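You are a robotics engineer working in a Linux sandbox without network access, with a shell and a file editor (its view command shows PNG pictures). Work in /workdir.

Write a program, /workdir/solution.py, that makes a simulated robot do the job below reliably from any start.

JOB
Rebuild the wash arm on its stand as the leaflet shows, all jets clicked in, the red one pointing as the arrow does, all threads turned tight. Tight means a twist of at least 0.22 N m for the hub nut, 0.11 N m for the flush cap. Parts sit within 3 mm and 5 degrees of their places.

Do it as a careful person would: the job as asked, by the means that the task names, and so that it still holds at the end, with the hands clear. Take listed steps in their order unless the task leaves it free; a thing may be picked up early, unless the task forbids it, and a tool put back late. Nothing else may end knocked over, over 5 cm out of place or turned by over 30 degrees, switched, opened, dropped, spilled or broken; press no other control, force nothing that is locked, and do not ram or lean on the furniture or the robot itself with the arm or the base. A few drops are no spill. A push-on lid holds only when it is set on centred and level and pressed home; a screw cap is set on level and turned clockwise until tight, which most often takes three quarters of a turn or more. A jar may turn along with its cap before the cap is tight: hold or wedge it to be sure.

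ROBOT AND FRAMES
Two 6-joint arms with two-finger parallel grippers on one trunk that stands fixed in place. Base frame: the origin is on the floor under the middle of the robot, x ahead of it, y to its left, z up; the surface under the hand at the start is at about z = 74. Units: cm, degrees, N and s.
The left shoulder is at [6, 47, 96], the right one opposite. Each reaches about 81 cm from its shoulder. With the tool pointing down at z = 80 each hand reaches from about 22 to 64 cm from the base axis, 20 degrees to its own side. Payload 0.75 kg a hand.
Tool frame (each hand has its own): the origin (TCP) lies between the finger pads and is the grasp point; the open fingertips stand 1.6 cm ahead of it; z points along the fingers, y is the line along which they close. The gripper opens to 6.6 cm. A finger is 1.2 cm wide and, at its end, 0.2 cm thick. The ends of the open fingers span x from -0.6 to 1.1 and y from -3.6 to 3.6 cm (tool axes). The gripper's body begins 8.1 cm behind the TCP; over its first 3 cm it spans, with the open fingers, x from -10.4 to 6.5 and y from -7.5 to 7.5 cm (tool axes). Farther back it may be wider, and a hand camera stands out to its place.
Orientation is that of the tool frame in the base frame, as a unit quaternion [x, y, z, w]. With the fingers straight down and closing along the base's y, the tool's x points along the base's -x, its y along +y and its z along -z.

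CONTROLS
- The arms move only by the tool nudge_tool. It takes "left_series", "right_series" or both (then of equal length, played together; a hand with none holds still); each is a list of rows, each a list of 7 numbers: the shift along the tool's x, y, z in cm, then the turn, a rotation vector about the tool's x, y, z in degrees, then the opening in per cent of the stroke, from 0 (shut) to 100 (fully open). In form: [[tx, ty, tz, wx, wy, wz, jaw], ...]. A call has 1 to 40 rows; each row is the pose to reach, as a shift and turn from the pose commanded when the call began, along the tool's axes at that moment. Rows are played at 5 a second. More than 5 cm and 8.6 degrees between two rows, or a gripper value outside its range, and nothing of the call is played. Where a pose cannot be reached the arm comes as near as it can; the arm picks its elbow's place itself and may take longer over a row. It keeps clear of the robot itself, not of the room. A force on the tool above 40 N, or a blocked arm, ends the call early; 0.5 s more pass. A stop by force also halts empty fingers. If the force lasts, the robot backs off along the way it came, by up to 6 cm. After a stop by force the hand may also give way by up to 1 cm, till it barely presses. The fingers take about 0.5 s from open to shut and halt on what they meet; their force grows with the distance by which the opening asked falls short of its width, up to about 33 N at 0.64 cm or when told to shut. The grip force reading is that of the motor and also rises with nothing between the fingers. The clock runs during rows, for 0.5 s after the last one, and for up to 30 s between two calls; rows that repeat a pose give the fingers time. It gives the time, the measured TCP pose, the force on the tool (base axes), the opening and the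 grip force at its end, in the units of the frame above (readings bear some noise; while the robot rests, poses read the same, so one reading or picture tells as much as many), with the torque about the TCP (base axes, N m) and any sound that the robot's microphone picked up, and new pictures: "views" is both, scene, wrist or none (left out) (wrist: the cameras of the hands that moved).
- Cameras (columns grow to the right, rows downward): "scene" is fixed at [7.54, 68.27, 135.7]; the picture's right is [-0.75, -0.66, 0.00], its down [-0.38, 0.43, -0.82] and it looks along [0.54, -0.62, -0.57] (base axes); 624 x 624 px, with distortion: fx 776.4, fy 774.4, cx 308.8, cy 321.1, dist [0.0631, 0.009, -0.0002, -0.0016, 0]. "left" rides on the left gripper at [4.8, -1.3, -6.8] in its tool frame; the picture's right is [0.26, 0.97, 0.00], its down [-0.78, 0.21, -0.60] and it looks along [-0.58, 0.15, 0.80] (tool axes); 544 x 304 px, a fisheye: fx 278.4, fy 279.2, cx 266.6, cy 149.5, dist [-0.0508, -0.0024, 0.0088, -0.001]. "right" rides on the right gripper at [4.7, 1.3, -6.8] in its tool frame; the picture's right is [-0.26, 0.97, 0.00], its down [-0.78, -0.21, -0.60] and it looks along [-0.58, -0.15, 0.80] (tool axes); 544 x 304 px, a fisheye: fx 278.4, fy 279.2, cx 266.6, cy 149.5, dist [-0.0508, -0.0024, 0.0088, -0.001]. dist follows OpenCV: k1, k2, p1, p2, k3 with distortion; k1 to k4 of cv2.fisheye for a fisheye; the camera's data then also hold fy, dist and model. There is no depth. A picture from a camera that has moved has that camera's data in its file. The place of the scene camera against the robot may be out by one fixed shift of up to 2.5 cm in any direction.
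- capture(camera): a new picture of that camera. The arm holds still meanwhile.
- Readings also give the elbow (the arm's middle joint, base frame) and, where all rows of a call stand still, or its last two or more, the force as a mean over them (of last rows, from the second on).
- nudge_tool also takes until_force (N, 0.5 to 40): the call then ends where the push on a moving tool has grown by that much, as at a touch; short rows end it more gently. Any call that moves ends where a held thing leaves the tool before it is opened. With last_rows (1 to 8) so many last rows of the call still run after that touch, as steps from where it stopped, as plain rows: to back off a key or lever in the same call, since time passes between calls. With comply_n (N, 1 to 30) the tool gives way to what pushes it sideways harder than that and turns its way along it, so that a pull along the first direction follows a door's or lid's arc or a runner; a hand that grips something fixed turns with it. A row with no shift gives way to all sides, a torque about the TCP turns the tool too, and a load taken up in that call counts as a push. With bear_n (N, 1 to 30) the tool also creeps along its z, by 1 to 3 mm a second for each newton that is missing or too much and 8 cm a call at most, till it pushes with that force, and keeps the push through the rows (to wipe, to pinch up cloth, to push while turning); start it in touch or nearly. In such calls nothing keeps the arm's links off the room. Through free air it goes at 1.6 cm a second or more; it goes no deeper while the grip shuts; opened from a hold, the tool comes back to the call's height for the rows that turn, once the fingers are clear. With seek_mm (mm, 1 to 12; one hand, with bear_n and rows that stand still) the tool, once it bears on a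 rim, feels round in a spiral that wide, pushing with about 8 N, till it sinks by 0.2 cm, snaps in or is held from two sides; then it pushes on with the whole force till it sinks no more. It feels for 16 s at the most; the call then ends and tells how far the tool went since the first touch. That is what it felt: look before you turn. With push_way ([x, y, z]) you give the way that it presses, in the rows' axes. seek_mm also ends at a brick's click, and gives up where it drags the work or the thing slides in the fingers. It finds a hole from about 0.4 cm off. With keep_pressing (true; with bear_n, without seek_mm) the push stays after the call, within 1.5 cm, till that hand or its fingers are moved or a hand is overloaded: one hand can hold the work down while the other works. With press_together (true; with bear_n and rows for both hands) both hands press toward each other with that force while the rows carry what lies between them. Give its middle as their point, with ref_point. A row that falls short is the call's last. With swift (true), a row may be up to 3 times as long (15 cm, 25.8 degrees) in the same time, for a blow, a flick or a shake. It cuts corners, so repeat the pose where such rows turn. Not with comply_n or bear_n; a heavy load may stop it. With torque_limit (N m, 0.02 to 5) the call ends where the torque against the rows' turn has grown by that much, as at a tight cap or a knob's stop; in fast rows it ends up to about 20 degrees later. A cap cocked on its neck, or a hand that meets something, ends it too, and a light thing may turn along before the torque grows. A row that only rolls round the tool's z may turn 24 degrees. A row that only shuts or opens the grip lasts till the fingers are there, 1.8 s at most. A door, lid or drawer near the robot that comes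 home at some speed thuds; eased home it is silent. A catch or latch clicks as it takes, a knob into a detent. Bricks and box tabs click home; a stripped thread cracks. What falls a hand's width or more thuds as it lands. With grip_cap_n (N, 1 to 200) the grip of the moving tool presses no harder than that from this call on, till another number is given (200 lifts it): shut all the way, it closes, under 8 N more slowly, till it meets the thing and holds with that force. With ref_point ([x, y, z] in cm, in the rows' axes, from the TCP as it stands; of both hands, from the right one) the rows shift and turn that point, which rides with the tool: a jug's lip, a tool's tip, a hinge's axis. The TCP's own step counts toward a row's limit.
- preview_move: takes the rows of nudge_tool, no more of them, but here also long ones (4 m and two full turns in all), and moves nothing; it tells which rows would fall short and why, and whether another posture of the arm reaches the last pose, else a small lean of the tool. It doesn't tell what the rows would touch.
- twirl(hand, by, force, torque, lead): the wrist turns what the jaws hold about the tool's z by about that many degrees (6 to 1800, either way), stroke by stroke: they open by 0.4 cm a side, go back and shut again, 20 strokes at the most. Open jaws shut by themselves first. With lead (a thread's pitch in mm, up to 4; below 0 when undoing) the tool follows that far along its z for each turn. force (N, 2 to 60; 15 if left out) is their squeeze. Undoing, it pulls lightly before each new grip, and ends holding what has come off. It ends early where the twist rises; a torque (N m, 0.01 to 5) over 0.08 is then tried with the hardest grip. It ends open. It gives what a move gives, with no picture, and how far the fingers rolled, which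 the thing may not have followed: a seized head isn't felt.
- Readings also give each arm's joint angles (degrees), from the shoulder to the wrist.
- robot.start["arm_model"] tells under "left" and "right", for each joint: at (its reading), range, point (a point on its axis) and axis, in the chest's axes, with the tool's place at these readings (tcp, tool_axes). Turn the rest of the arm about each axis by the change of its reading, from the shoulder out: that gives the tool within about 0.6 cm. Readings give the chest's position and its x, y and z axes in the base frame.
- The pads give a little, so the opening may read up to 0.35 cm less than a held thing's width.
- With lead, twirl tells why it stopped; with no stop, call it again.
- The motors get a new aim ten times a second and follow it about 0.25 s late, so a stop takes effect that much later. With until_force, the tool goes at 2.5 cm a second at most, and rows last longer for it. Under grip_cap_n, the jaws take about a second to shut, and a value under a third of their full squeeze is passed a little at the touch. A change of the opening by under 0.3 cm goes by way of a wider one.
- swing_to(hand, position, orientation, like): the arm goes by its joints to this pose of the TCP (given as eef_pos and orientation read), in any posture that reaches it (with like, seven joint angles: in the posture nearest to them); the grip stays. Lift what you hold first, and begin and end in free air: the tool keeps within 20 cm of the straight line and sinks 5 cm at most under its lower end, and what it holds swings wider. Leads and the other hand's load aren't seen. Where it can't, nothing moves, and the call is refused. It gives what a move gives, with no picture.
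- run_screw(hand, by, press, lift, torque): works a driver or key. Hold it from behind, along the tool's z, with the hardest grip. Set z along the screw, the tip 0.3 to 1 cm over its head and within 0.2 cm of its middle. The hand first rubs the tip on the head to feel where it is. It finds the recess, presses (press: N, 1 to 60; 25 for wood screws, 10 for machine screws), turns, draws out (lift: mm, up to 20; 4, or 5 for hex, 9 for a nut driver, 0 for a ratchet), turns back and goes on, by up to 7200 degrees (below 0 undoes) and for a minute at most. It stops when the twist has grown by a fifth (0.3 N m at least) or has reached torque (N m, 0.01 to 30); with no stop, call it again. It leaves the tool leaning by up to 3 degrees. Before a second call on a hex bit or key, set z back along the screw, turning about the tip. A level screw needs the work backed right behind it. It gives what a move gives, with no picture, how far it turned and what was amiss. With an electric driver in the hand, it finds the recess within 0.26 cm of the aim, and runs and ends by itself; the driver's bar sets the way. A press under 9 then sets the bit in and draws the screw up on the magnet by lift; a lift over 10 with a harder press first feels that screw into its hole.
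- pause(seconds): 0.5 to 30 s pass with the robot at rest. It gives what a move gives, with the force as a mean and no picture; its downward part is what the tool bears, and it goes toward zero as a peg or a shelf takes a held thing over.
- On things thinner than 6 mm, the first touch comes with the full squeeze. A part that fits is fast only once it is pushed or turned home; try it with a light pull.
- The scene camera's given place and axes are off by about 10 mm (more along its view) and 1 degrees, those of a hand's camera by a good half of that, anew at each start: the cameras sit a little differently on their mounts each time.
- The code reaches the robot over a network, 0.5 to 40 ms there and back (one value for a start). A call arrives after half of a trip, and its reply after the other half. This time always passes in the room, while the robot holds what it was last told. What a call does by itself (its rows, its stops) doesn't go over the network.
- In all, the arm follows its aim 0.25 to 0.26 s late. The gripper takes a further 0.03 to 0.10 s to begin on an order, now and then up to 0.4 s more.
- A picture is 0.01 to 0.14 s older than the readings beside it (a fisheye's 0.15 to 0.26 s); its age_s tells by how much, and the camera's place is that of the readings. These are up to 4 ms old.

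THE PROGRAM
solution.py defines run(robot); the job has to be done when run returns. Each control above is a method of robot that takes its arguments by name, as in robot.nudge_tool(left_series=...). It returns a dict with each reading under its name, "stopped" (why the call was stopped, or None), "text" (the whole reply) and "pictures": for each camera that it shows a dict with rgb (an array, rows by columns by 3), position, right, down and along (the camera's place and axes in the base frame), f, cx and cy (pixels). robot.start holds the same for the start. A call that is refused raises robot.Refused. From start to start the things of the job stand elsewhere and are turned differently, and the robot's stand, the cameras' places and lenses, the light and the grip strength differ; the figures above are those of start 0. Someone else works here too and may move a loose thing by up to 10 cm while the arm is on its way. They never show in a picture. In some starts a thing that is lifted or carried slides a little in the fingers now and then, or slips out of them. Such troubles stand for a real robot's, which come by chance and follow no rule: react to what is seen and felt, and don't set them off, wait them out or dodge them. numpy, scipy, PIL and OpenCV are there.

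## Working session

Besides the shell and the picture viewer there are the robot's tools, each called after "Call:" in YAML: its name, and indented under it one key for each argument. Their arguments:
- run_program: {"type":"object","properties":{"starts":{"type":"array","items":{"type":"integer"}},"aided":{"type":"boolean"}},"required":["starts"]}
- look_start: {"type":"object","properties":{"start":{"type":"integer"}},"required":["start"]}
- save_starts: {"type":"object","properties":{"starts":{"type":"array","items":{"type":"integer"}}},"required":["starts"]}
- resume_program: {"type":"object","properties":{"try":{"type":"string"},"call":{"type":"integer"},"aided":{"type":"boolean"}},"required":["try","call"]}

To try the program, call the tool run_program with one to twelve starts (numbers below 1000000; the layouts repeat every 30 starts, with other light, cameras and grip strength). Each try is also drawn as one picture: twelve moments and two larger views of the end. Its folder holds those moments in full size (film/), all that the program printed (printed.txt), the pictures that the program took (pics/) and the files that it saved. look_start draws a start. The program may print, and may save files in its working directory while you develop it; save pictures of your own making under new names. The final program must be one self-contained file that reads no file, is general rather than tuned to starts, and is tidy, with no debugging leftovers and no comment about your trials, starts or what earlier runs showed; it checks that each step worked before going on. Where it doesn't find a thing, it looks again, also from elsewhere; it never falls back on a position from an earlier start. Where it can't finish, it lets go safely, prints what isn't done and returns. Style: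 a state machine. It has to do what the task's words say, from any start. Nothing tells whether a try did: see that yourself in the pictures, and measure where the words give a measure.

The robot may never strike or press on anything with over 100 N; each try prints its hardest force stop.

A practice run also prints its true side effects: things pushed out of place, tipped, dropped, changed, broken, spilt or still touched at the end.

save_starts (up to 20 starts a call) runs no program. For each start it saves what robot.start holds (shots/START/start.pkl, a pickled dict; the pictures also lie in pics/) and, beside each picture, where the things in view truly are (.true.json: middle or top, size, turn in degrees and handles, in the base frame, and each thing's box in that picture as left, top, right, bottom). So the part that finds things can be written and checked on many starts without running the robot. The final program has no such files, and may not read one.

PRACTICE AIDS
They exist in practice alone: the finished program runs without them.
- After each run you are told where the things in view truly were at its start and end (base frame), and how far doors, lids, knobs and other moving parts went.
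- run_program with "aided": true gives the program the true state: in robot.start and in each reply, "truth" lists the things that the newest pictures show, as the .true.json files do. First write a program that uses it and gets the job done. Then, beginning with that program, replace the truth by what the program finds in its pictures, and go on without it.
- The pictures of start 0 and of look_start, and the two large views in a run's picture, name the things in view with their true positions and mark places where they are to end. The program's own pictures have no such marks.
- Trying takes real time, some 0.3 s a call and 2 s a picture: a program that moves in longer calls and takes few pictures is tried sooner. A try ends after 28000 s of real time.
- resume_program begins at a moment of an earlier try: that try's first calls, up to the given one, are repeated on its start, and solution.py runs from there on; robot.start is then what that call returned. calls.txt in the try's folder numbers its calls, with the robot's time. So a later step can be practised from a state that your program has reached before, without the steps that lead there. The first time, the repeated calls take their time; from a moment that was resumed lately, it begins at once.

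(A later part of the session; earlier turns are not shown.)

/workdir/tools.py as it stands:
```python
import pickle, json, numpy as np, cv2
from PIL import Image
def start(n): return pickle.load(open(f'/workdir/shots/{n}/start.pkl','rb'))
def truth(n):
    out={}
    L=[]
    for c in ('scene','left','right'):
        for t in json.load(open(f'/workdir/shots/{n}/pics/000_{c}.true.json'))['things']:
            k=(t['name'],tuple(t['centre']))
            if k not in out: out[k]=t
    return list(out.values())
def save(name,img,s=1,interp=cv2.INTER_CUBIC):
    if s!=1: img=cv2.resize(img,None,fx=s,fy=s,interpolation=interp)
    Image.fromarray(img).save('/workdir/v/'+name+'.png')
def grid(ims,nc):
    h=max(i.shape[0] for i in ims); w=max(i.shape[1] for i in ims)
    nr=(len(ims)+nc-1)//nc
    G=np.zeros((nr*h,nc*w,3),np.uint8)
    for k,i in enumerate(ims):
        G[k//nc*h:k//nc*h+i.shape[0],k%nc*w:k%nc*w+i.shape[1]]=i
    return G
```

```bash
cd /workdir; python3 -c "
from tools import *
ims=[]
for n in (1,2,3,4,5,6):
    d=start(n); ims+= [d['pictures']['left']['rgb'],d['pictures']['right']['rgb']]
save('a',grid(ims,3))
for n in range(30):
    d=start(n); p=d['pictures']['left'];q=d['pictures']['right']; print(n,p['f'],p['cx'],p['cy'],p['dist'],p['rgb'].shape,q['f'],d['pictures']['scene']['model'],d['pictures']['scene']['rgb'].shape,d['arm_model']['left']['point'][1],d['arm_model']['right']['point'][1],d['chest position'])
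"
```

```text
0 278.4 266.6 149.5 [-0.0508 -0.0024  0.0088 -0.001 ] (304, 544, 3) 278.4 radial (624, 624, 3) [6.0, 47.0, 0.0] [6.0, -47.0, 0.0] [-0.0, 0.0, 96.0]
1 278.4 266.6 149.5 [-0.0508 -0.0024  0.0088 -0.001 ] (304, 544, 3) 278.4 radial (624, 624, 3) [6.0, 47.0, 0.0] [6.0, -47.0, 0.0] [0.01, 0.01, 95.99]
2 278.4 266.6 149.5 [-0.0508 -0.0024  0.0088 -0.001 ] (304, 544, 3) 278.4 radial (624, 624, 3) [6.0, 47.0, 0.0] [6.0, -47.0, 0.0] [-0.01, 0.01, 96.02]
3 278.4 266.6 149.5 [-0.0508 -0.0024  0.0088 -0.001 ] (304, 544, 3) 278.4 radial (624, 624, 3) [6.0, 47.0, 0.0] [6.0, -47.0, 0.0] [0.01, -0.01, 96.0]
4 278.4 266.6 149.5 [-0.0508 -0.0024  0.0088 -0.001 ] (304, 544, 3) 278.4 radial (624, 624, 3) [6.0, 47.0, 0.0] [6.0, -47.0, 0.0] [0.01, -0.02, 96.01]
5 278.4 266.6 149.5 [-0.0508 -0.0024  0.0088 -0.001 ] (304, 544, 3) 278.4 radial (624, 624, 3) [6.0, 47.0, 0.0] [6.0, -47.0, 0.0] [0.0, 0.01, 95.99]
6 278.4 266.6 149.5 [-0.0508 -0.0024  0.0088 -0.001 ] (304, 544, 3) 278.4 radial (624, 624, 3) [6.0, 47.0, 0.0] [6.0, -47.0, 0.0] [0.01, 0.0, 95.98]
7 278.4 266.6 149.5 [-0.0508 -0.0024  0.0088 -0.001 ] (304, 544, 3) 278.4 radial (624, 624, 3) [6.0, 47.0, 0.0] [6.0, -47.0, 0.0] [0.01, 0.0, 96.0]
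8 278.4 266.6 149.5 [-0.0508 -0.0024  0.0088 -0.001 ] (304, 544, 3) 278.4 radial (624, 624, 3) [6.0, 47.0, 0.0] [6.0, -47.0, 0.0] [-0.01, -0.02, 96.0]
9 278.4 266.6 149.5 [-0.0508 -0.0024  0.0088 -0.001 ] (304, 544, 3) 278.4 radial (624, 624, 3) [6.0, 47.0, 0.0] [6.0, -47.0, 0.0] [-0.0, 0.01, 96.0]
10 278.4 266.6 149.5 [-0.0508 -0.0024  0.0088 -0.001 ] (304, 544, 3) 278.4 radial (624, 624, 3) [6.0, 47.0, 0.0] [6.0, -47.0, 0.0] [0.02, 0.0, 95.98]
11 278.4 266.6 149.5 [-0.0508 -0.0024  0.0088 -0.001 ] (304, 544, 3) 278.4 radial (624, 624, 3) [6.0, 47.0, 0.0] [6.0, -47.0, 0.0] [0.01, -0.02, 96.01]
12 278.4 266.6 149.5 [-0.0508 -0.0024  0.0088 -0.001 ] (304, 544, 3) 278.4 radial (624, 624, 3) [6.0, 47.0, 0.0] [6.0, -47.0, 0.0] [-0.01, -0.01, 95.99]
13 278.4 266.6 149.5 [-0.0508 -0.0024  0.0088 -0.001 ] (304, 544, 3) 278.4 radial (624, 624, 3) [6.0, 47.0, 0.0] [6.0, -47.0, 0.0] [-0.0, 0.01, 96.01]
14 278.4 266.6 149.5 [-0.0508 -0.0024  0.0088 -0.001 ] (304, 544, 3) 278.4 radial (624, 624, 3) [6.0, 47.0, 0.0] [6.0, -47.0, 0.0] [-0.0, 0.0, 95.98]
15 278.4 266.6 149.5 [-0.0508 -0.0024  0.0088 -0.001 ] (304, 544, 3) 278.4 radial (624, 624, 3) [6.0, 47.0, 0.0] [6.0, -47.0, 0.0] [-0.01, -0.0, 96.01]
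16 278.4 266.6 149.5 [-0.0508 -0.0024  0.0088 -0.001 ] (304, 544, 3) 278.4 radial (624, 624, 3) [6.0, 47.0, 0.0] [6.0, -47.0, 0.0] [0.0, -0.0, 96.0]
17 278.4 266.6 149.5 [-0.0508 -0.0024  0.0088 -0.001 ] (304, 544, 3) 278.4 radial (624, 624, 3) [6.0, 47.0, 0.0] [6.0, -47.0, 0.0] [0.0, -0.0, 96.01]
18 278.4 266.6 149.5 [-0.0508 -0.0024  0.0088 -0.001 ] (304, 544, 3) 278.4 radial (624, 624, 3) [6.0, 47.0, 0.0] [6.0, -47.0, 0.0] [-0.0, 0.02, 96.03]
19 278.4 266.6 149.5 [-0.0508 -0.0024  0.0088 -0.001 ] (304, 544, 3) 278.4 radial (624, 624, 3) [6.0, 47.0, 0.0] [6.0, -47.0, 0.0] [0.01, 0.01, 95.99]
20 278.4 266.6 149.5 [-0.0508 -0.0024  0.0088 -0.001 ] (304, 544, 3) 278.4 radial (624, 624, 3) [6.0, 47.0, 0.0] [6.0, -47.0, 0.0] [0.01, 0.0, 96.0]
21 278.4 266.6 149.5 [-0.0508 -0.0024  0.0088 -0.001 ] (304, 544, 3) 278.4 radial (624, 624, 3) [6.0, 47.0, 0.0] [6.0, -47.0, 0.0] [0.0, -0.02, 96.0]
22 278.4 266.6 149.5 [-0.0508 -0.0024  0.0088 -0.001 ] (304, 544, 3) 278.4 radial (624, 624, 3) [6.0, 47.0, 0.0] [6.0, -47.0, 0.0] [0.02, 0.01, 96.01]
23 278.4 266.6 149.5 [-0.0508 -0.0024  0.0088 -0.001 ] (304, 544, 3) 278.4 radial (624, 624, 3) [6.0, 47.0, 0.0] [6.0, -47.0, 0.0] [-0.0, -0.0, 95.99]
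24 278.4 266.6 149.5 [-0.0508 -0.0024  0.0088 -0.001 ] (304, 544, 3) 278.4 radial (624, 624, 3) [6.0, 47.0, 0.0] [6.0, -47.0, 0.0] [-0.02, -0.01, 96.0]
25 278.4 266.6 149.5 [-0.0508 -0.0024  0.0088 -0.001 ] (304, 544, 3) 278.4 radial (624, 624, 3) [6.0, 47.0, 0.0] [6.0, -47.0, 0.0] [-0.0, 0.01, 96.0]
26 278.4 266.6 149.5 [-0.0508 -0.0024  0.0088 -0.001 ] (304, 544, 3) 278.4 radial (624, 624, 3) [6.0, 47.0, 0.0] [6.0, -47.0, 0.0] [-0.03, 0.01, 96.0]
27 278.4 266.6 149.5 [-0.0508 -0.0024  0.0088 -0.001 ] (304, 544, 3) 278.4 radial (624, 624, 3) [6.0, 47.0, 0.0] [6.0, -47.0, 0.0] [-0.03, -0.01, 96.02]
28 278.4 266.6 149.5 [-0.0508 -0.0024  0.0088 -0.001 ] (304, 544, 3) 278.4 radial (624, 624, 3) [6.0, 47.0, 0.0] [6.0, -47.0, 0.0] [-0.01, -0.01, 96.01]
29 278.4 266.6 149.5 [-0.0508 -0.0024  0.0088 -0.001 ] (304, 544, 3) 278.4 radial (624, 624, 3) [6.0, 47.0, 0.0] [6.0, -47.0, 0.0] [0.01, 0.02, 96.02]
```

View /workdir/v/a.png

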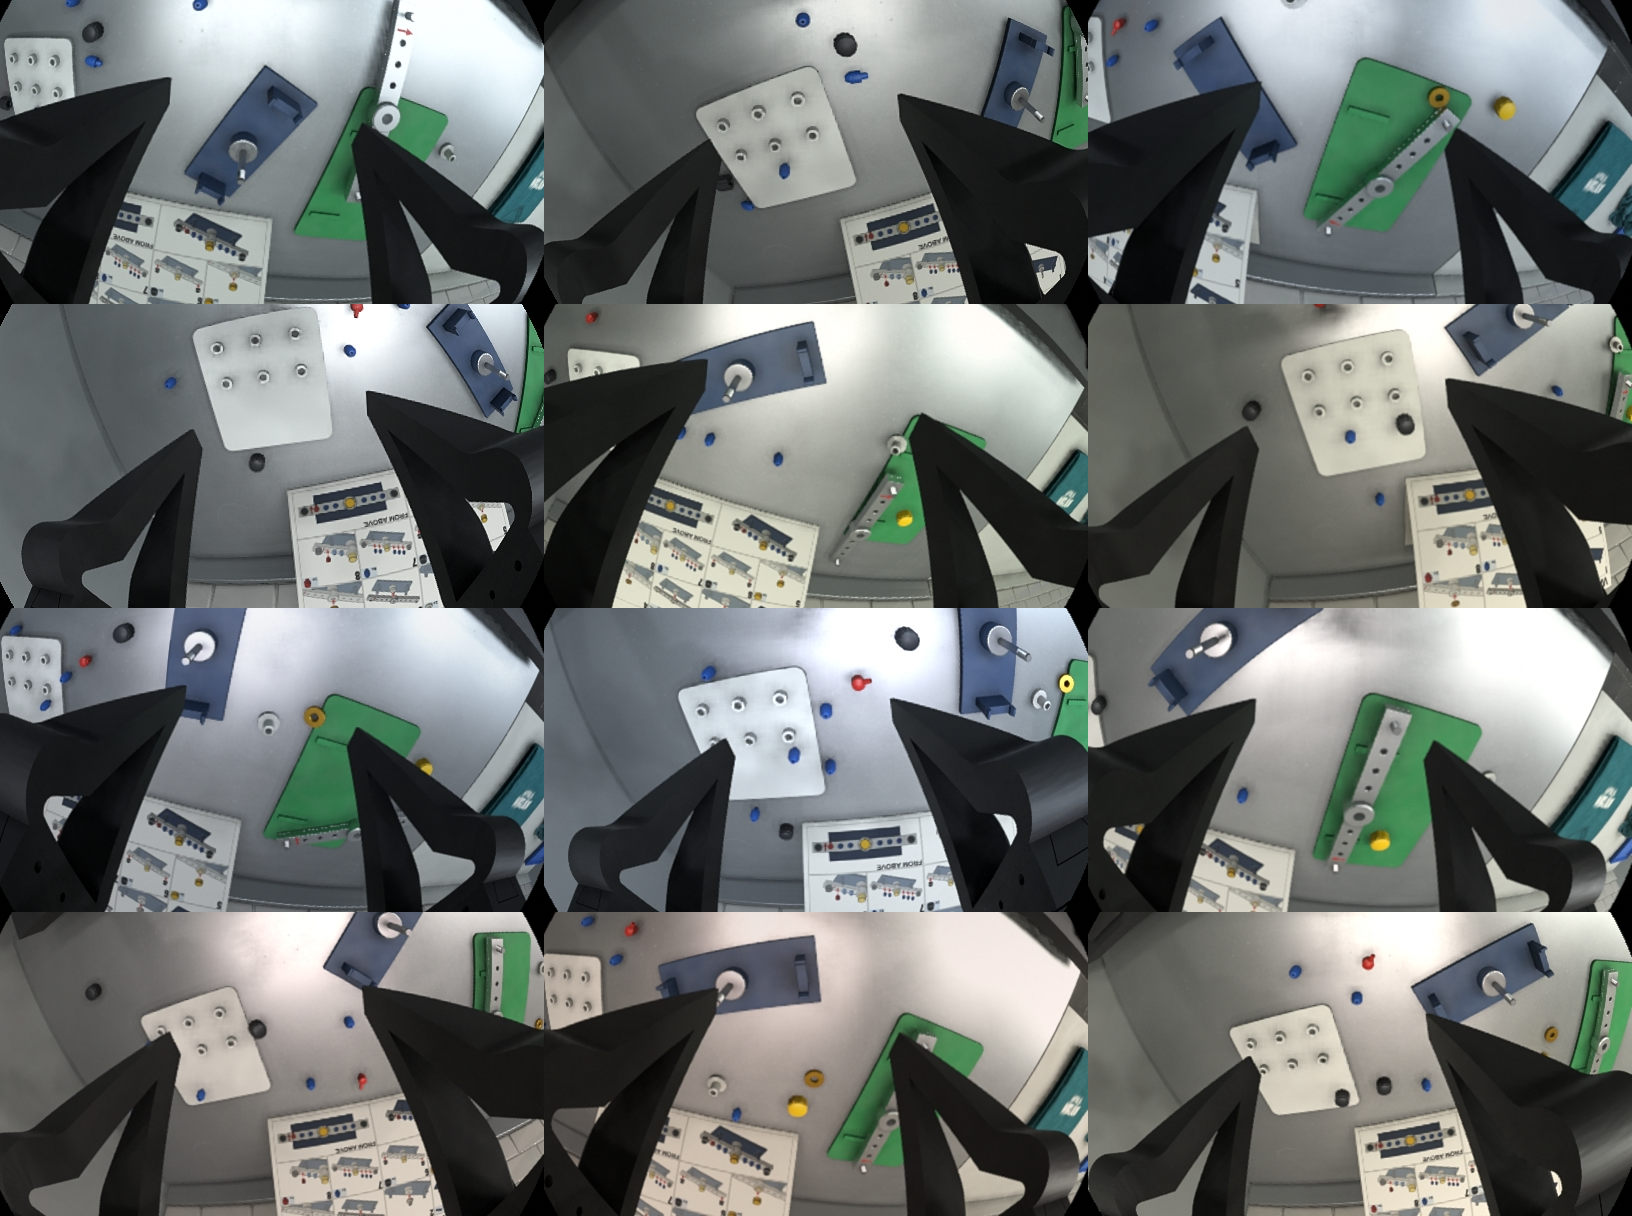

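```bash
cd /workdir; cat > dev0.py <<'E'
import numpy as np, pickle
from scipy.spatial.transform import Rotation as Rot
DOWN=np.array([[-1,0,0],[0,1,0],[0,0,-1.]])
def Rz(a): return Rot.from_euler('z',a,degrees=True).as_matrix()
def Ry(a): return Rot.from_euler('y',a,degrees=True).as_matrix()
def Rx(a): return Rot.from_euler('x',a,degrees=True).as_matrix()
LOG=[]
class Hand:
    def __init__(s,robot,side):
        s.r=robot; s.side=side; s.read(robot.start); s.cp=s.p.copy(); s.cR=s.R.copy(); s.jaw=100
    def read(s,d):
        s.d=d; s.p=np.array(d[s.side+'_eef_pos']); s.R=Rot.from_quat(d[s.side+'_orientation']).as_matrix()
    def go(s,p,R=None,jaw=None,step=3,hold=1,tag='',**kw):
        R=s.cR if R is None else R; jaw=s.jaw if jaw is None else jaw
        dp=s.cR.T@(np.array(p,float)-s.cp); w=Rot.from_matrix(s.cR.T@R).as_rotvec(degrees=True)
        n=int(max(1,np.ceil(np.linalg.norm(dp)/step),np.ceil(np.linalg.norm(w)/8)))
        rows=[[*(dp*k/n),*(w*k/n),jaw] for k in range(1,n+1)]
        rows+= [rows[-1]]*hold
        d=s.r.nudge_tool(**{s.side+'_series':[[float(x) for x in r] for r in rows]},**kw)
        s.cp=np.array(p,float); s.cR=R; s.jaw=jaw; s.read(d)
        LOG.append(dict(side=s.side,cp=s.cp,cR=s.cR,d=d,tag=tag))
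        print(s.side,tag,'cmd',s.cp.round(2),'err',(s.p-s.cp).round(2),Rot.from_matrix(s.R@s.cR.T).as_rotvec(degrees=True).round(1),'F',d[s.side+'_wrist_force'],d[s.side+'_wrist_torque'],'w',d[s.side+'_gripper_width'],d['stopped'],d['time'])
        return d
    def cap(s,tag='',cam=None):
        d=s.r.capture(camera=cam or s.side); LOG.append(dict(side=s.side,cp=s.cp,cR=s.cR,d=d,tag=tag,pic=cam or s.side)); return d
def dump(): pickle.dump(LOG,open('log.pkl','wb'))
E
cat > solution.py <<'E'
import sys; sys.path.insert(0,'/workdir')
from dev0 import *
import os
def run(robot):
    print(os.getcwd())
    L=Hand(robot,'left'); R=Hand(robot,'right')
    d=R.go([36,-35,105],DOWN)
    print(d['text']); print(d.keys())
    L.go([45,-6,98],DOWN); d=L.cap('stand'); print(d['text']); print(d.keys())
    L.go([47,-6,90],DOWN); L.cap('stand')
    L.go([47,0,90],DOWN); L.cap('stand')
    L.go([44,-6,88],Ry(-25)@DOWN); L.cap('stand')
    L.go([58,-8,98],Ry(-30)@DOWN); L.cap('leaf')
    L.go([62,-12,92],Ry(-30)@DOWN); L.cap('leaf')
    L.go([62,-4,92],Ry(-30)@DOWN); L.cap('leaf')
    L.go([50,20,98],DOWN); L.cap('arm')
    L.go([55,24,88],DOWN); L.cap('arm')
    L.go([62,24,86],DOWN); L.cap('arm')
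    L.go([44,24,85],DOWN); L.cap('arm')
    L.go([43,36,82],DOWN); L.cap('washer')
    L.go([52,39,82],DOWN); L.cap('nut')
    L.go([63,39,83],DOWN); L.cap('bush')
    L.go([45,20,95],DOWN)
    L.go([39,1,81],DOWN); L.cap('jets')
    L.go([39,-8,81],DOWN); L.cap('cap')
    L.go([39,0,95],DOWN,jaw=0,hold=5); L.cap('shut')
    dump()
E
```

```text
(no output)
```

Call:
run_program:
  starts: [0]
  aided: true

```text
start 0: the program ran to its end; ended at 33 s after 36 calls; force stops 0; side effects: none; picture: runs/003_start0/film.png
truly, at the start (base frame, cm): service stand middle [51.3, -6.2, 78.7], turned -89.0 degrees; bearing bush middle [63.8, 39.0, 76.0], turned -30.0 degrees; wash arm middle [57.5, 24.0, 77.1], turned 0.0 degrees; thrust washer middle [43.8, 36.6, 75.2], turned 54.0 degrees; hub nut middle [52.6, 39.4, 75.5], turned -23.0 degrees; flush cap middle [62.2, -23.3, 75.9], turned 132.0 degrees; flush cap middle [39.1, -8.2, 75.1], turned -34.0 degrees; spray jet middle [51.4, -22.3, 76.2], turned -136.0 degrees; spray jet middle [58.7, 0.8, 75.4], turned 151.0 degrees; spray jet middle [52.6, -30.8, 76.2], turned -141.0 degrees; spray jet middle [60.0, -35.8, 76.2], turned 38.0 degrees; spray jet middle [41.1, 2.9, 75.4], turned 17.0 degrees; drive jet middle [37.3, -1.5, 75.4], turned -27.0 degrees; jet board middle [52.0, -31.0, 74.9], turned -90.0 degrees; arm board middle [57.6, 29.0, 74.7], turned -90.0 degrees
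truly, at the end (base frame, cm): service stand middle [51.3, -6.2, 78.7], turned -89.0 degrees; bearing bush middle [63.8, 39.0, 76.0], turned -30.0 degrees; wash arm middle [57.5, 24.0, 77.1], turned 0.0 degrees; thrust washer middle [43.8, 36.6, 75.2], turned 54.0 degrees; hub nut middle [52.6, 39.4, 75.5], turned -23.0 degrees; flush cap middle [62.2, -23.3, 75.9], turned 132.0 degrees; flush cap middle [39.1, -8.2, 75.1], turned -34.0 degrees; spray jet middle [51.4, -22.3, 76.2], turned -136.0 degrees; spray jet middle [58.7, 0.8, 75.4], turned 151.0 degrees; spray jet middle [52.6, -30.8, 76.2], turned -141.0 degrees; spray jet middle [60.0, -35.8, 76.2], turned 38.0 degrees; spray jet middle [41.1, 2.9, 75.4], turned 17.0 degrees; drive jet middle [37.3, -1.5, 75.4], turned -27.0 degrees; jet board middle [52.0, -31.0, 74.9], turned -90.0 degrees; arm board middle [57.6, 29.0, 74.7], turned -90.0 degrees
t_wrist_force', 'right_wrist_torque', 'right_gripper_width', 'right_gripper_force', 'right_joint angles', 'right_elbow', "right joints allow a turn about the tool's z of", 'chest position', 'chest axes', 'truth', 'pictures'])
left  cmd [45. -6. 98.] err [-6.1   8.72  2.31] [ 0.8  0.5 -0.2] F [-1.3, 3.1, 1.2] [-0.02, 0.02, -0.01] w 6.6 None 3.1
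taken
dict_keys(['stopped', 'text', 'taken', 'truth', 'pictures'])
left  cmd [47. -6. 90.] err [-6.29  8.72  2.03] [ 1.1  0.8 -0.1] F [10.7, -13.8, 2.6] [0.19, 0.2, -0.01] w 6.6 None 4.5
left  cmd [47.  0. 90.] err [-6.18  8.72  1.52] [1.4 1.3 0.1] F [13.1, -13.8, -1.2] [0.22, 0.19, 0.02] w 6.6 None 5.6
left  cmd [44. -6. 88.] err [-6.3   8.51  1.87] [ 1.2  0.6 -0.2] F [5.3, -11.5, -0.4] [0.22, 0.21, 0.12] w 6.6 None 7.2
left  cmd [58. -8. 98.] err [-8.96  8.82  0.75] [ 0.3  1.2 -0.2] F [-4.7, 7.8, 0.2] [-0.2, -0.04, -0.1] w 6.6 None 8.8
left  cmd [ 62. -12.  92.] err [-12.85  12.67   6.35] [ 0.3  1.2 -0.2] F [-0.4, 0.4, 0.2] [0.22, 0.19, 0.09] w 6.6 None 9.6
left  cmd [62. -4. 92.] err [-12.7   12.91   5.23] [ 1.3  2.1 -0. ] F [12.9, -14.8, 0.8] [0.3, 0.16, 0.14] w 6.6 None 11.1
left  cmd [50. 20. 98.] err [-12.36  12.78   6.21] [ 0.1  1.1 -0.2] F [8.0, -3.8, 0.3] [-0.02, -0.31, 0.01] w 6.6 None 13.8
left  cmd [55. 24. 88.] err [-12.85  12.68   7.06] [-0.5  0.9 -0.2] F [0.7, -0.6, 4.1] [0.16, 0.27, 0.0] w 6.6 None 15.3
left  cmd [62. 24. 86.] err [-13.11  12.81   6.43] [-0.5  1.3 -0.1] F [-10.4, 2.1, -1.5] [-0.01, -0.27, -0.02] w 6.6 None 16.7
left  cmd [44. 24. 85.] err [-13.27  12.95   6.67] [-0.1  1.6 -0.3] F [8.4, -4.2, 0.2] [0.18, 0.29, -0.09] w 6.6 None 18.8
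left  cmd [43. 36. 82.] err [-12.76  12.61   7.04] [-0.8  0.7 -0.1] F [0.8, -0.9, 5.2] [-0.1, 0.27, 0.04] w 6.6 None 20.6
left  cmd [52. 39. 82.] err [-13.09  12.65   6.74] [-0.9  1.3 -0.1] F [-7.5, -1.4, -1.0] [-0.02, -0.32, 0.07] w 6.6 None 22.1
left  cmd [63. 39. 83.] err [-13.3   12.79   6.29] [-0.9  1.3 -0.2] F [-9.6, -0.9, -1.3] [-0.06, -0.3, 0.0] w 6.6 None 23.7
left  cmd [45. 20. 95.] err [-12.44  13.06   6.48] [-0.1  1.3 -0.3] F [8.0, -3.0, 0.3] [-0.08, -0.31, -0.03] w 6.6 None 26.4
left  cmd [39.  1. 81.] err [-13.03  13.32   7.16] [ 0.5  1.  -0.3] F [-2.7, 7.2, 1.7] [0.34, 0.09, -0.07] w 6.6 None 28.9
left  cmd [39. -8. 81.] err [-12.94  13.26   7.08] [ 0.1  0.8 -0.5] F [-4.8, 11.0, -0.4] [-0.26, -0.18, -0.05] w 6.6 None 30.3
left  cmd [39.  0. 95.] err [-12.81  12.94   5.83] [1.1 1.5 0.1] F [1.4, -2.4, -4.6] [-0.21, -0.22, 0.0] w 0.0 None 33.0
```

```bash
cd /workdir; ls runs/003_start0 runs/003_start0/*/ | head -80; head -c 6000 runs/003_start0/printed.txt; cat runs/003_start0/calls.txt | head -20; ls
```

```text
runs/003_start0:
calls.txt
film
film.png
log.pkl
pics
printed.txt
solution.py

runs/003_start0/film/:
00_0s.png
01_6s.png
02_6s.png
03_11s.png
04_11s.png
05_17s.png
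06_17s.png
07_22s.png
08_22s.png
09_29s.png
10_29s.png
11_33s.png

runs/003_start0/pics/:
000_left.json
000_left.png
000_right.json
000_right.png
000_scene.json
000_scene.png
003_left.json
003_left.png
005_left.json
005_left.png
008_left.json
008_left.png
010_left.json
010_left.png
012_left.json
012_left.png
014_left.json
014_left.png
017_left.json
017_left.png
019_left.json
019_left.png
021_left.json
021_left.png
024_left.json
024_left.png
026_left.json
026_left.png
028_left.json
028_left.png
031_left.json
031_left.png
033_left.json
033_left.png
037_left.json
037_left.png
039_left.json
039_left.png
041_left.json
041_left.png
/workdir/runs/003_start0
right  cmd [ 36. -35. 105.] err [-0.09 -0.15  0.05] [ 0.2  0.3 -0.3] F [10.0, 4.6, 3.9] [-0.22, 0.19, -0.01] w 6.61 None 1.7
time: 1.7
left_eef_pos: [34.05, 9.12, 102.42]
left_orientation: [0.002, 1.0, 0.008, -0.005]
left_wrist_force: [-4.5, 5.2, -2.8]
left_wrist_torque: [-0.19, -0.13, 0.02]
left_gripper_width: 6.6
left_gripper_force: 0.1
left_joint angles: [53.5, 23.8, 0.0, 63.7, 0.0, 93.7, 53.2]
left_elbow: [16.53, 32.84, 120.95]
right_eef_pos: [35.91, -35.15, 105.05]
right_orientation: [0.003, 1.0, 0.002, -0.003]
right_wrist_force: [10.0, 4.6, 3.9]
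right_wrist_torque: [-0.22, 0.19, -0.01]
right_gripper_width: 6.61
right_gripper_force: 0.1
right_joint angles: [21.4, -7.0, 0.0, 99.8, 0.3, 87.4, 21.6]
right_elbow: [7.88, -46.02, 126.52]
right joints allow a turn about the tool's z of: [150.0, -190.0]
chest position: [-0.0, 0.0, 96.0]
chest axes: [[1.0, 0.0, 0.0], [0.0, 1.0, 0.0], [0.0, 0.0, 1.0]]
dict_keys(['stopped', 'text', 'time', 'left_eef_pos', 'left_orientation', 'left_wrist_force', 'left_wrist_torque', 'left_gripper_width', 'left_gripper_force', 'left_joint angles', 'left_elbow', 'right_eef_pos', 'right_orientation', 'right_wrist_force', 'right_wrist_torque', 'right_gripper_width', 'right_gripper_force', 'right_joint angles', 'right_elbow', "right joints allow a turn about the tool's z of", 'chest position', 'chest axes', 'truth', 'pictures'])
left  cmd [45. -6. 98.] err [-6.1   8.72  2.31] [ 0.8  0.5 -0.2] F [-1.3, 3.1, 1.2] [-0.02, 0.02, -0.01] w 6.6 None 3.1
taken
dict_keys(['stopped', 'text', 'taken', 'truth', 'pictures'])
left  cmd [47. -6. 90.] err [-6.29  8.72  2.03] [ 1.1  0.8 -0.1] F [10.7, -13.8, 2.6] [0.19, 0.2, -0.01] w 6.6 None 4.5
left  cmd [47.  0. 90.] err [-6.18  8.72  1.52] [1.4 1.3 0.1] F [13.1, -13.8, -1.2] [0.22, 0.19, 0.02] w 6.6 None 5.6
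left  cmd [44. -6. 88.] err [-6.3   8.51  1.87] [ 1.2  0.6 -0.2] F [5.3, -11.5, -0.4] [0.22, 0.21, 0.12] w 6.6 None 7.2
left  cmd [58. -8. 98.] err [-8.96  8.82  0.75] [ 0.3  1.2 -0.2] F [-4.7, 7.8, 0.2] [-0.2, -0.04, -0.1] w 6.6 None 8.8
left  cmd [ 62. -12.  92.] err [-12.85  12.67   6.35] [ 0.3  1.2 -0.2] F [-0.4, 0.4, 0.2] [0.22, 0.19, 0.09] w 6.6 None 9.6
left  cmd [62. -4. 92.] err [-12.7   12.91   5.23] [ 1.3  2.1 -0. ] F [12.9, -14.8, 0.8] [0.3, 0.16, 0.14] w 6.6 None 11.1
left  cmd [50. 20. 98.] err [-12.36  12.78   6.21] [ 0.1  1.1 -0.2] F [8.0, -3.8, 0.3] [-0.02, -0.31, 0.01] w 6.6 None 13.8
left  cmd [55. 24. 88.] err [-12.85  12.68   7.06] [-0.5  0.9 -0.2] F [0.7, -0.6, 4.1] [0.16, 0.27, 0.0] w 6.6 None 15.3
left  cmd [62. 24. 86.] err [-13.11  12.81   6.43] [-0.5  1.3 -0.1] F [-10.4, 2.1, -1.5] [-0.01, -0.27, -0.02] w 6.6 None 16.7
left  cmd [44. 24. 85.] err [-13.27  12.95   6.67] [-0.1  1.6 -0.3] F [8.4, -4.2, 0.2] [0.18, 0.29, -0.09] w 6.6 None 18.8
left  cmd [43. 36. 82.] err [-12.76  12.61   7.04] [-0.8  0.7 -0.1] F [0.8, -0.9, 5.2] [-0.1, 0.27, 0.04] w 6.6 None 20.6
left  cmd [52. 39. 82.] err [-13.09  12.65   6.74] [-0.9  1.3 -0.1] F [-7.5, -1.4, -1.0] [-0.02, -0.32, 0.07] w 6.6 None 22.1
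left  cmd [63. 39. 83.] err [-13.3   12.79   6.29] [-0.9  1.3 -0.2] F [-9.6, -0.9, -1.3] [-0.06, -0.3, 0.0] w 6.6 None 23.7
left  cmd [45. 20. 95.] err [-12.44  13.06   6.48] [-0.1  1.3 -0.3] F [8.0, -3.0, 0.3] [-0.08, -0.31, -0.03] w 6.6 None 26.4
left  cmd [39.  1. 81.] err [-13.03  13.32   7.16] [ 0.5  1.  -0.3] F [-2.7, 7.2, 1.7] [0.34, 0.09, -0.07] w 6.6 None 28.9
left  cmd [39. -8. 81.] err [-12.94  13.26   7.08] [ 0.1  0.8 -0.5] F [-4.8, 11.0, -0.4] [-0.26, -0.18, -0.05] w 6.6 None 30.3
left  cmd [39.  0. 95.] err [-12.81  12.94   5.83] [1.1 1.5 0.1] F [1.4, -2.4, -4.6] [-0.21, -0.22, 0.0] w 0.0 None 33.0
1 1.7 s nudge_tool
2 3.1 s nudge_tool
3 3.1 s capture
4 4.5 s nudge_tool
5 4.5 s capture
6 5.6 s nudge_tool
7 5.7 s capture
8 7.2 s nudge_tool
9 7.2 s capture
10 8.8 s nudge_tool
11 8.8 s capture
12 9.6 s nudge_tool
13 9.6 s capture
14 11.1 s nudge_tool
15 11.1 s capture
16 13.8 s nudge_tool
17 13.8 s capture
18 15.3 s nudge_tool
19 15.4 s capture
20 16.7 s nudge_tool
__pycache__
dev0.py
pics
runs
shots
solution.py
start0
tools.py
v
```

```bash
cd /workdir; python3 -c "
from tools import *
L=pickle.load(open('runs/003_start0/log.pkl','rb'))
print(L[1]['d']['text']); print(L[1]['d']['truth'][:2] if isinstance(L[1]['d']['truth'],list) else L[1]['d']['truth'])
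print(L[9]['d']['text'])
ims=[l['d']['pictures']['left']['rgb'] for l in L if 'pic' in l]
save('a',grid(ims,3))
"; ls -la --time-style=full-iso runs/003_start0 runs/003_start0/pics | awk '{print $7,$9}' | head -60
```

```text
time: 3.1
left_eef_pos: [38.9, 2.72, 100.31]
left_orientation: [0.002, 1.0, 0.007, -0.004]
left_wrist_force: [-1.3, 3.1, 1.2]
left_wrist_torque: [-0.02, 0.02, -0.01]
left_gripper_width: 6.6
left_gripper_force: 0.0
left_joint angles: [53.4, 54.0, 0.0, 13.5, -0.1, 113.4, 53.1]
left_elbow: [22.91, 24.63, 108.6]
left hand out of reach, approached as far as the arm can: row 4 (row 4: the arm is stretched; short by 2.6 cm and 0.0 degrees)
right_eef_pos: [35.89, -35.15, 105.04]
right_orientation: [0.003, 1.0, 0.002, -0.003]
right_wrist_force: [9.4, 3.4, 2.8]
right_wrist_torque: [-0.17, 0.15, -0.01]
right_gripper_width: 6.61
right_gripper_force: 0.0
right_joint angles: [21.4, -7.0, 0.0, 99.9, 0.4, 87.3, 21.6]
right_elbow: [7.88, -46.02, 126.52]
left joints allow a turn about the tool's z of: [220.0, -120.0]
chest position: [-0.0, 0.0, 96.0]
chest axes: [[1.0, 0.0, 0.0], [0.0, 1.0, 0.0], [0.0, 0.0, 1.0]]
[{'name': 'service stand', 'centre': [51.3, -6.2, 78.7], 'size': [22.0, 9.0, 9.4], 'yaw': -89.0, 'tilt': 0, 'foot_top_z': [74.0, 83.4]}, {'name': 'bearing bush', 'centre': [63.8, 39.0, 76.0], 'size': [3.2, 3.0, 3.0], 'yaw': -30.0, 'tilt': 22, 'foot_top_z': [73.8, 78.2]}]
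time: 8.8
left_eef_pos: [49.04, 0.82, 98.75]
left_orientation: [0.002, 0.969, 0.002, 0.249]
left_wrist_force: [-4.7, 7.8, 0.2]
left_wrist_torque: [-0.2, -0.04, -0.1]
left_gripper_width: 6.6
left_gripper_force: 0.0
left_joint angles: [54.1, 57.0, 0.0, 15.8, -23.0, 89.6, 50.4]
left_elbow: [22.8, 23.74, 107.64]
left hand out of reach, approached as far as the arm can: row 5 (row 5: the arm is stretched; short by 0.3 cm and 0.0 degrees)
right_eef_pos: [35.83, -35.18, 104.99]
right_orientation: [0.003, 1.0, 0.003, -0.003]
right_wrist_force: [5.8, 2.2, 3.2]
right_wrist_torque: [-0.15, 0.1, -0.01]
right_gripper_width: 6.61
right_gripper_force: 0.1
right_joint angles: [21.4, -7.1, 0.0, 100.0, 0.4, 87.3, 21.6]
right_elbow: [7.86, -46.03, 126.3]
left joints allow a turn about the tool's z of: [220.0, -120.0]
chest position: [-0.0, 0.0, 96.0]
chest axes: [[1.0, 0.0, 0.0], [0.0, 1.0, 0.0], [0.0, 0.0, 1.0]]
 
 
19:13:19.930403195 .
19:12:41.738401584 ..
00:00:00.000000000 calls.txt
19:13:19.918403195 film
00:00:00.000000000 film.png
19:13:13.974402944 log.pkl
19:13:13.963334643 pics
19:13:13.035745029 printed.txt
19:12:41.743858498 solution.py
 
 
 
19:13:13.963334643 .
19:13:19.930403195 ..
00:00:00.000000000 000_left.json
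00:00:00.000000000 000_left.png
00:00:00.000000000 000_right.json
00:00:00.000000000 000_right.png
00:00:00.000000000 000_scene.json
00:00:00.000000000 000_scene.png
00:00:00.000000000 003_left.json
00:00:00.000000000 003_left.png
00:00:00.000000000 005_left.json
00:00:00.000000000 005_left.png
00:00:00.000000000 008_left.json
00:00:00.000000000 008_left.png
00:00:00.000000000 010_left.json
00:00:00.000000000 010_left.png
00:00:00.000000000 012_left.json
00:00:00.000000000 012_left.png
00:00:00.000000000 014_left.json
00:00:00.000000000 014_left.png
00:00:00.000000000 017_left.json
00:00:00.000000000 017_left.png
00:00:00.000000000 019_left.json
00:00:00.000000000 019_left.png
00:00:00.000000000 021_left.json
00:00:00.000000000 021_left.png
00:00:00.000000000 024_left.json
00:00:00.000000000 024_left.png
00:00:00.000000000 026_left.json
00:00:00.000000000 026_left.png
00:00:00.000000000 028_left.json
00:00:00.000000000 028_left.png
00:00:00.000000000 031_left.json
00:00:00.000000000 031_left.png
00:00:00.000000000 033_left.json
00:00:00.000000000 033_left.png
00:00:00.000000000 037_left.json
00:00:00.000000000 037_left.png
00:00:00.000000000 039_left.json
00:00:00.000000000 039_left.png
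00:00:00.000000000 041_left.json
00:00:00.000000000 041_left.png
```

View /workdir/v/a.png

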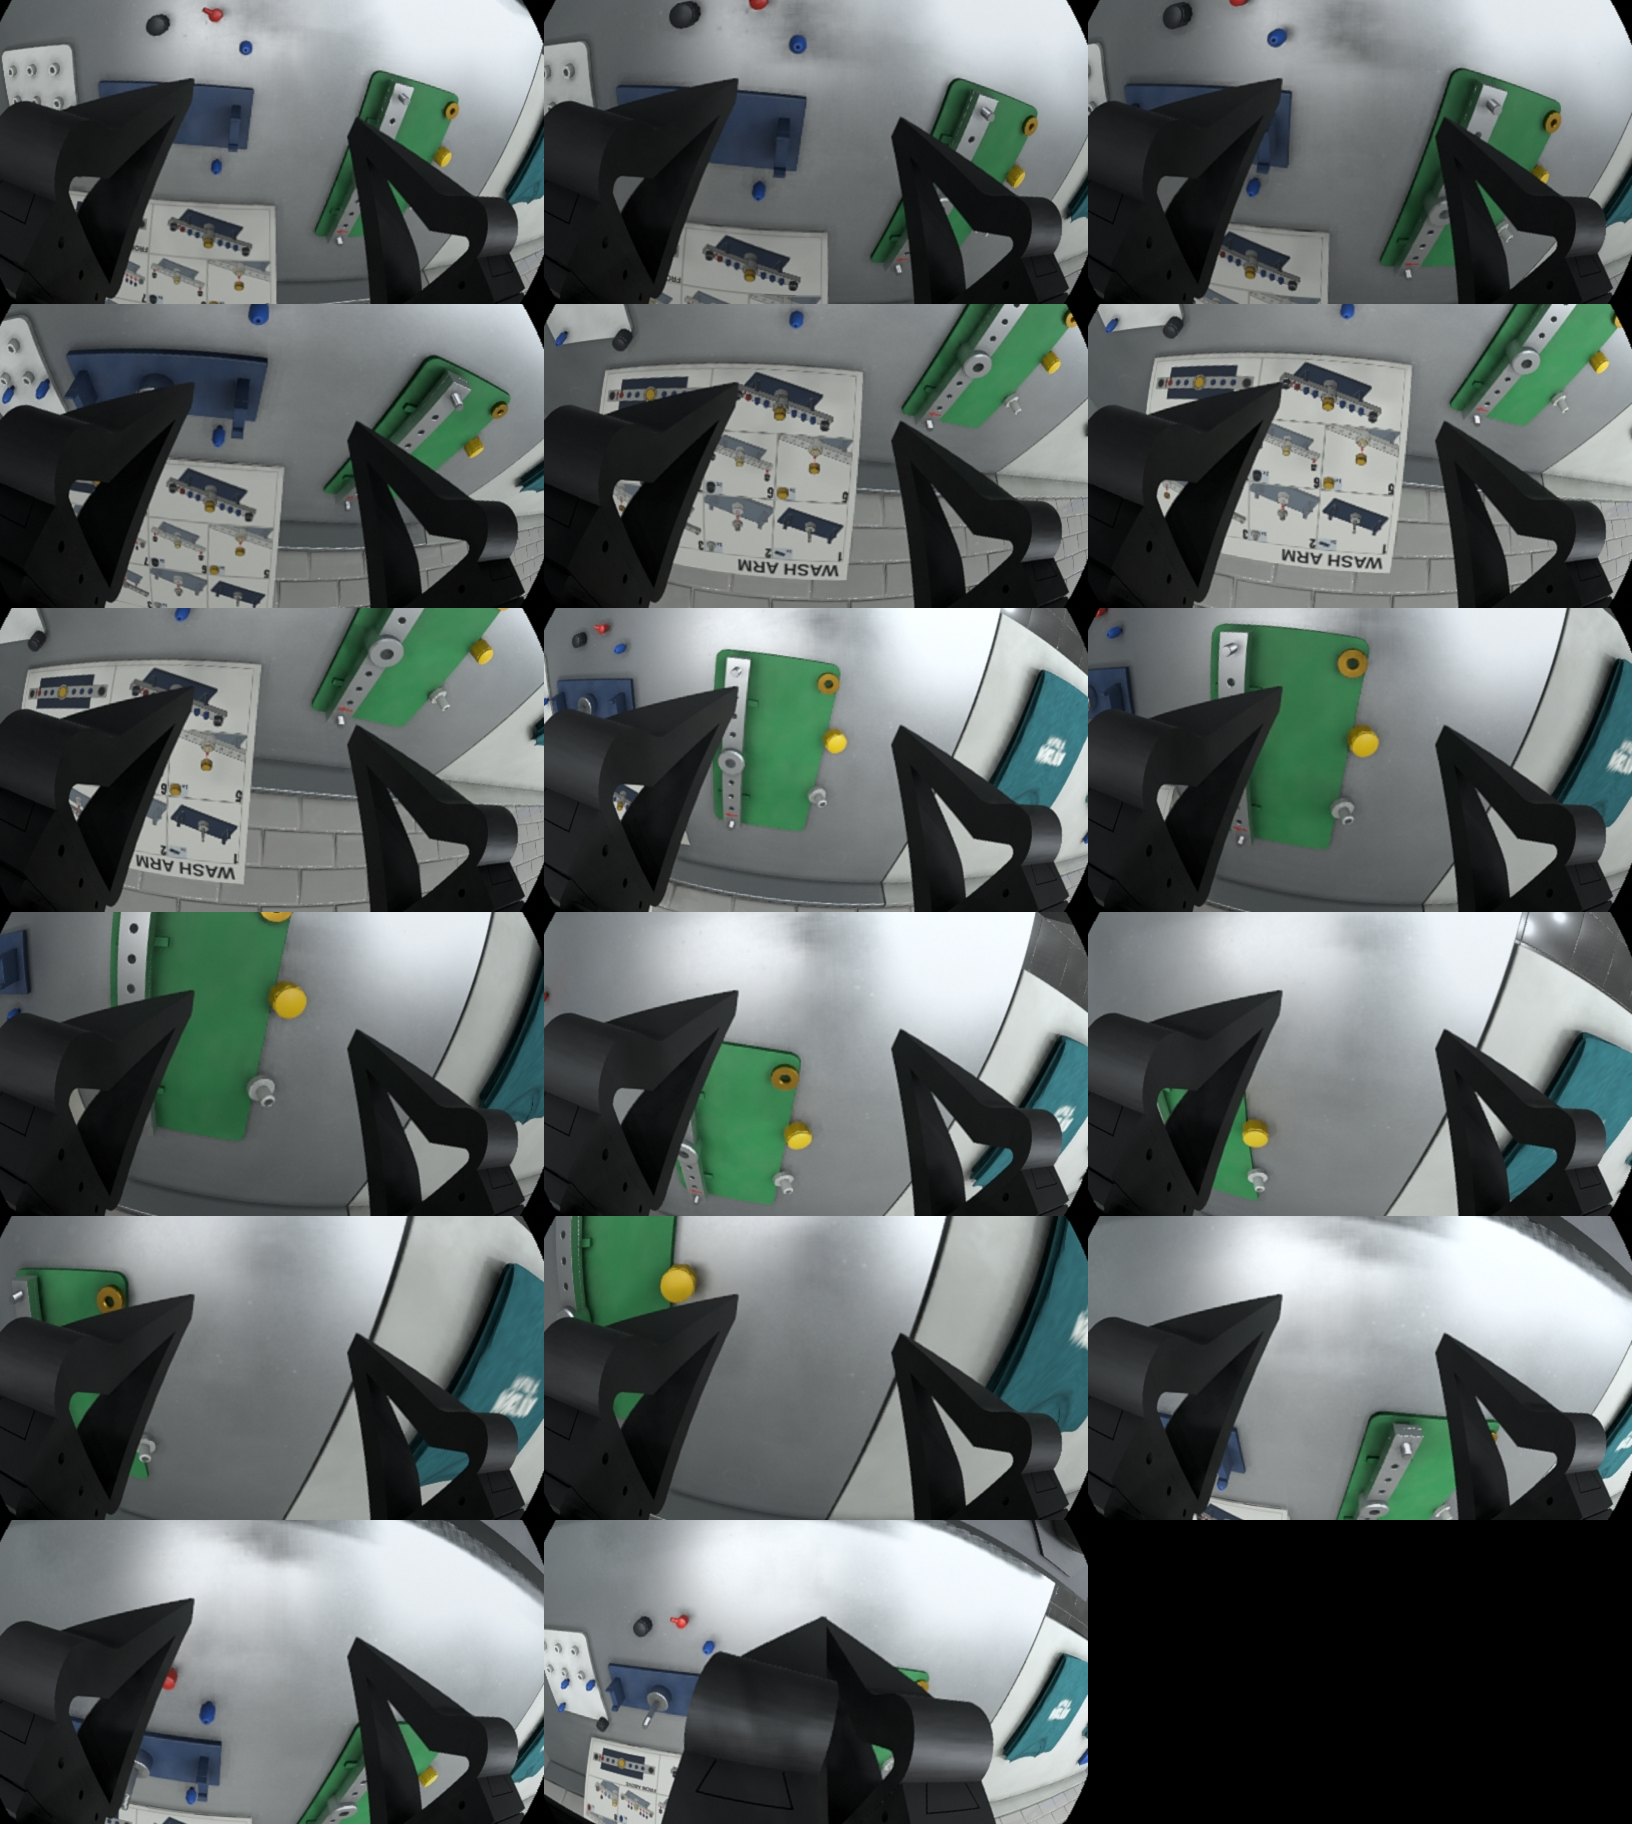

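View /workdir/runs/003_start0/film.png

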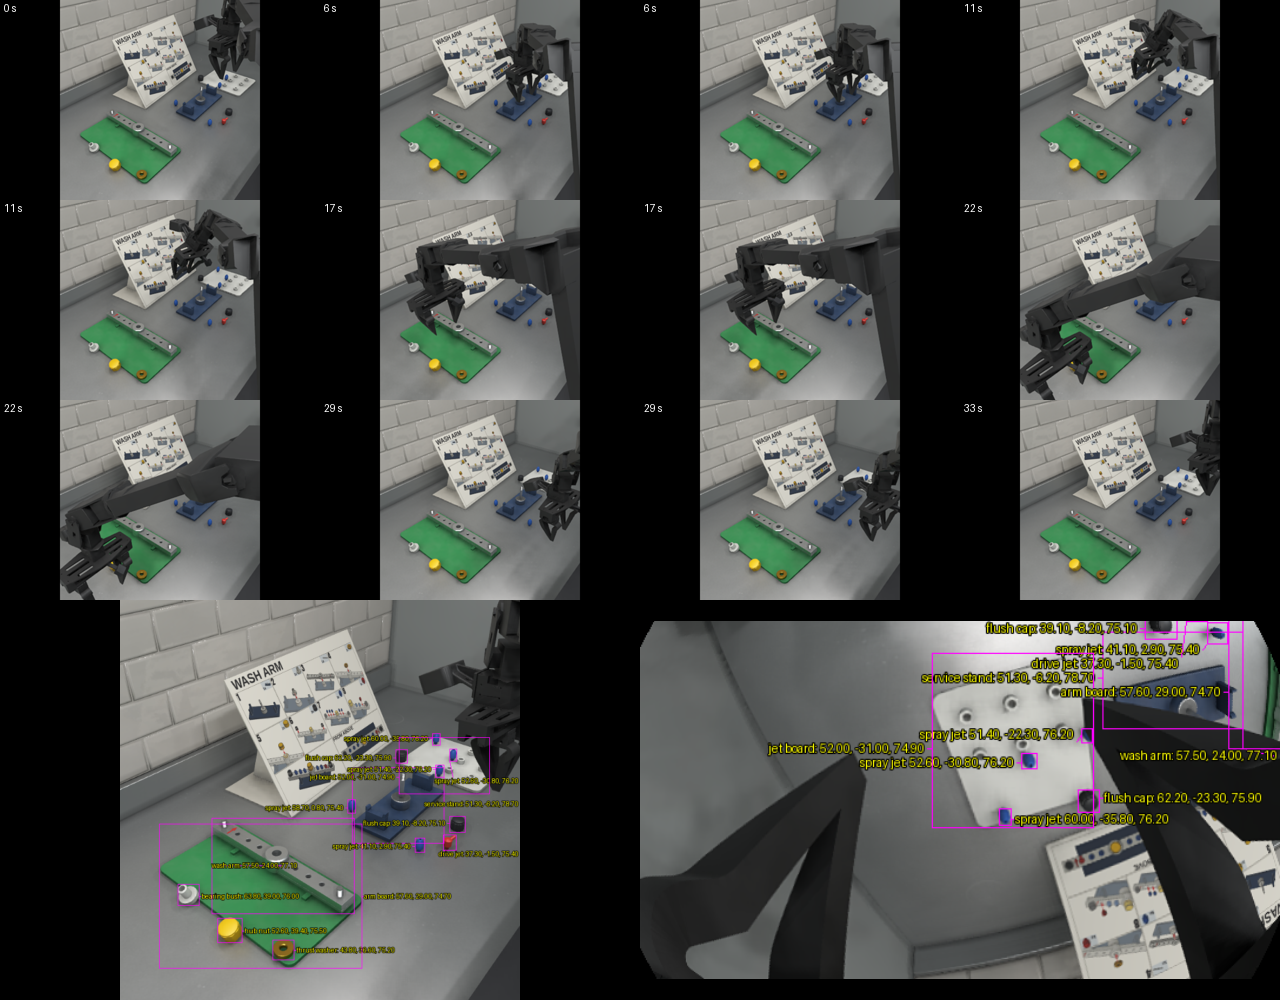

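```bash
cd /workdir; cat > kin.py <<'E'
import numpy as np
from scipy.spatial.transform import Rotation as Rot
DOWN=np.array([[-1,0,0],[0,1,0],[0,0,-1.]])
def Rz(a): return Rot.from_euler('z',a,degrees=True).as_matrix()
def Ry(a): return Rot.from_euler('y',a,degrees=True).as_matrix()
def Rx(a): return Rot.from_euler('x',a,degrees=True).as_matrix()
def rv(v): return Rot.from_rotvec(v,degrees=True).as_matrix()
def lg(R): return Rot.from_matrix(R).as_rotvec(degrees=True)
SH={'left':np.array([6,47,96.]),'right':np.array([6,-47,96.])}
A0=np.degrees(np.arctan2(5.955,30)); L1=np.hypot(30,5.955); L2=30.; L3=19.97
# canonical joints: az, shoulder, elbow, roll, pitch, spin (deg); zero = all links up
def fk(side,q,full=False):
    p=SH[side].copy(); P=[];A=[]
    R=Rz(q[0]);P.append(p.copy());A.append(R[:,2])
    R=R@Ry(q[1]);P.append(p.copy());A.append(R[:,1]); p=p+R@np.array([5.955,0,30])
    R=R@Ry(q[2]);P.append(p.copy());A.append(R[:,1]); p=p+R[:,2]*L2
    R=R@Rz(q[3]);P.append(p.copy());A.append(R[:,2])
    R=R@Ry(q[4]);P.append(p.copy());A.append(R[:,1])
    R=R@Rz(q[5]);P.append(p.copy());A.append(R[:,2]); p=p+R[:,2]*L3
    if full: return p,R,np.array(P),np.array(A)
    return p,R
def jac(side,q):
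    p,R,P,A=fk(side,q,True)
    return np.vstack([np.cross(A,p-P).T,A.T])
def ik(side,p,R):
    w=np.array(p)-R[:,2]*L3-SH[side]
    az=np.degrees(np.arctan2(w[1],w[0])); r=np.hypot(w[0],w[1]); d=np.linalg.norm(w)
    c=(d*d-L1*L1-L2*L2)/(2*L1*L2)
    if c>1: return None
    e=np.degrees(np.arccos(c))
    a=np.degrees(np.arctan2(r,w[2])-np.arctan2(L2*np.sin(np.radians(e)),L1+L2*c))
    q1=a-A0;q2=e+A0
    M=(Rz(az)@Ry(q1+q2)).T@R
    q3,q4,q5=Rot.from_matrix(M).as_euler('ZYZ',degrees=True)
    return np.array([az,q1,q2,q3,q4,q5])
def canon(side,j):
    j=np.array(j,float)[[0,1,3,4,5,6]]
    return j*(np.array([-1,1,1,-1,1,-1]) if side=='left' else 1)
E
python3 -c "
from tools import *; from kin import *
np.set_printoptions(precision=2,suppress=True,linewidth=200)
for n in range(4):
  d=start(n)
  for s in ('left','right'):
    m=d['arm_model'][s]; q=canon(s,m['at']); p,R=fk(s,q)
    print(s,q,p-[0,0,96]-m['tcp'],lg(R@np.array(m['tool_axes'])), ik(s,d[s+'_eef_pos'],Rot.from_quat(d[s+'_orientation']).as_matrix())-q)
"

```

```text
left [-53.49  23.78  63.72   0.03  93.46 -53.22] [-0.01 -0.01  0.  ] [-0.    0.05 -0.04] [-0.04 -0.03  0.03  0.08 -0.05 -0.07]
right [40.83  7.82 81.51 -0.06 91.62 40.54] [-0.01 -0.    0.  ] [0.01 0.05 0.04] [ 0.04 -0.03  0.07 -0.09 -0.11  0.1 ]
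left [-55.81  35.24  46.41  -0.03  99.47 -55.47] [-0.01 -0.01 -0.  ] [ 0.    0.05 -0.05] [-0.02 -0.05  0.07  0.07 -0.07 -0.01]
right [40.76  8.12 90.59 -0.03 82.26 40.53] [-0.01 -0.    0.01] [0.   0.05 0.04] [ 0.    0.04 -0.03 -0.04 -0.    0.01]
left [-54.82  30.36  54.    -0.11  96.66 -54.53] [-0.01  0.   -0.  ] [ 0.    0.05 -0.04] [-0.05 -0.03  0.11  0.11 -0.11  0.01]
right [16.06  8.11 80.04  0.12 92.79 15.83] [-0.01 -0.    0.01] [0.   0.04 0.05] [ 0.01 -0.01  0.04  0.02 -0.05  0.01]
left [-63.6   36.99  36.9   -0.01 107.13 -63.25] [-0.01  0.    0.01] [-0.    0.05 -0.05] [ 0.    0.01  0.02  0.01 -0.02 -0.01]
right [28.34  4.78 85.75 -0.1  90.33 28.18] [-0.  0.  0.] [-0.    0.04  0.04] [-0.01 -0.03  0.04  0.02 -0.05  0.03]
```

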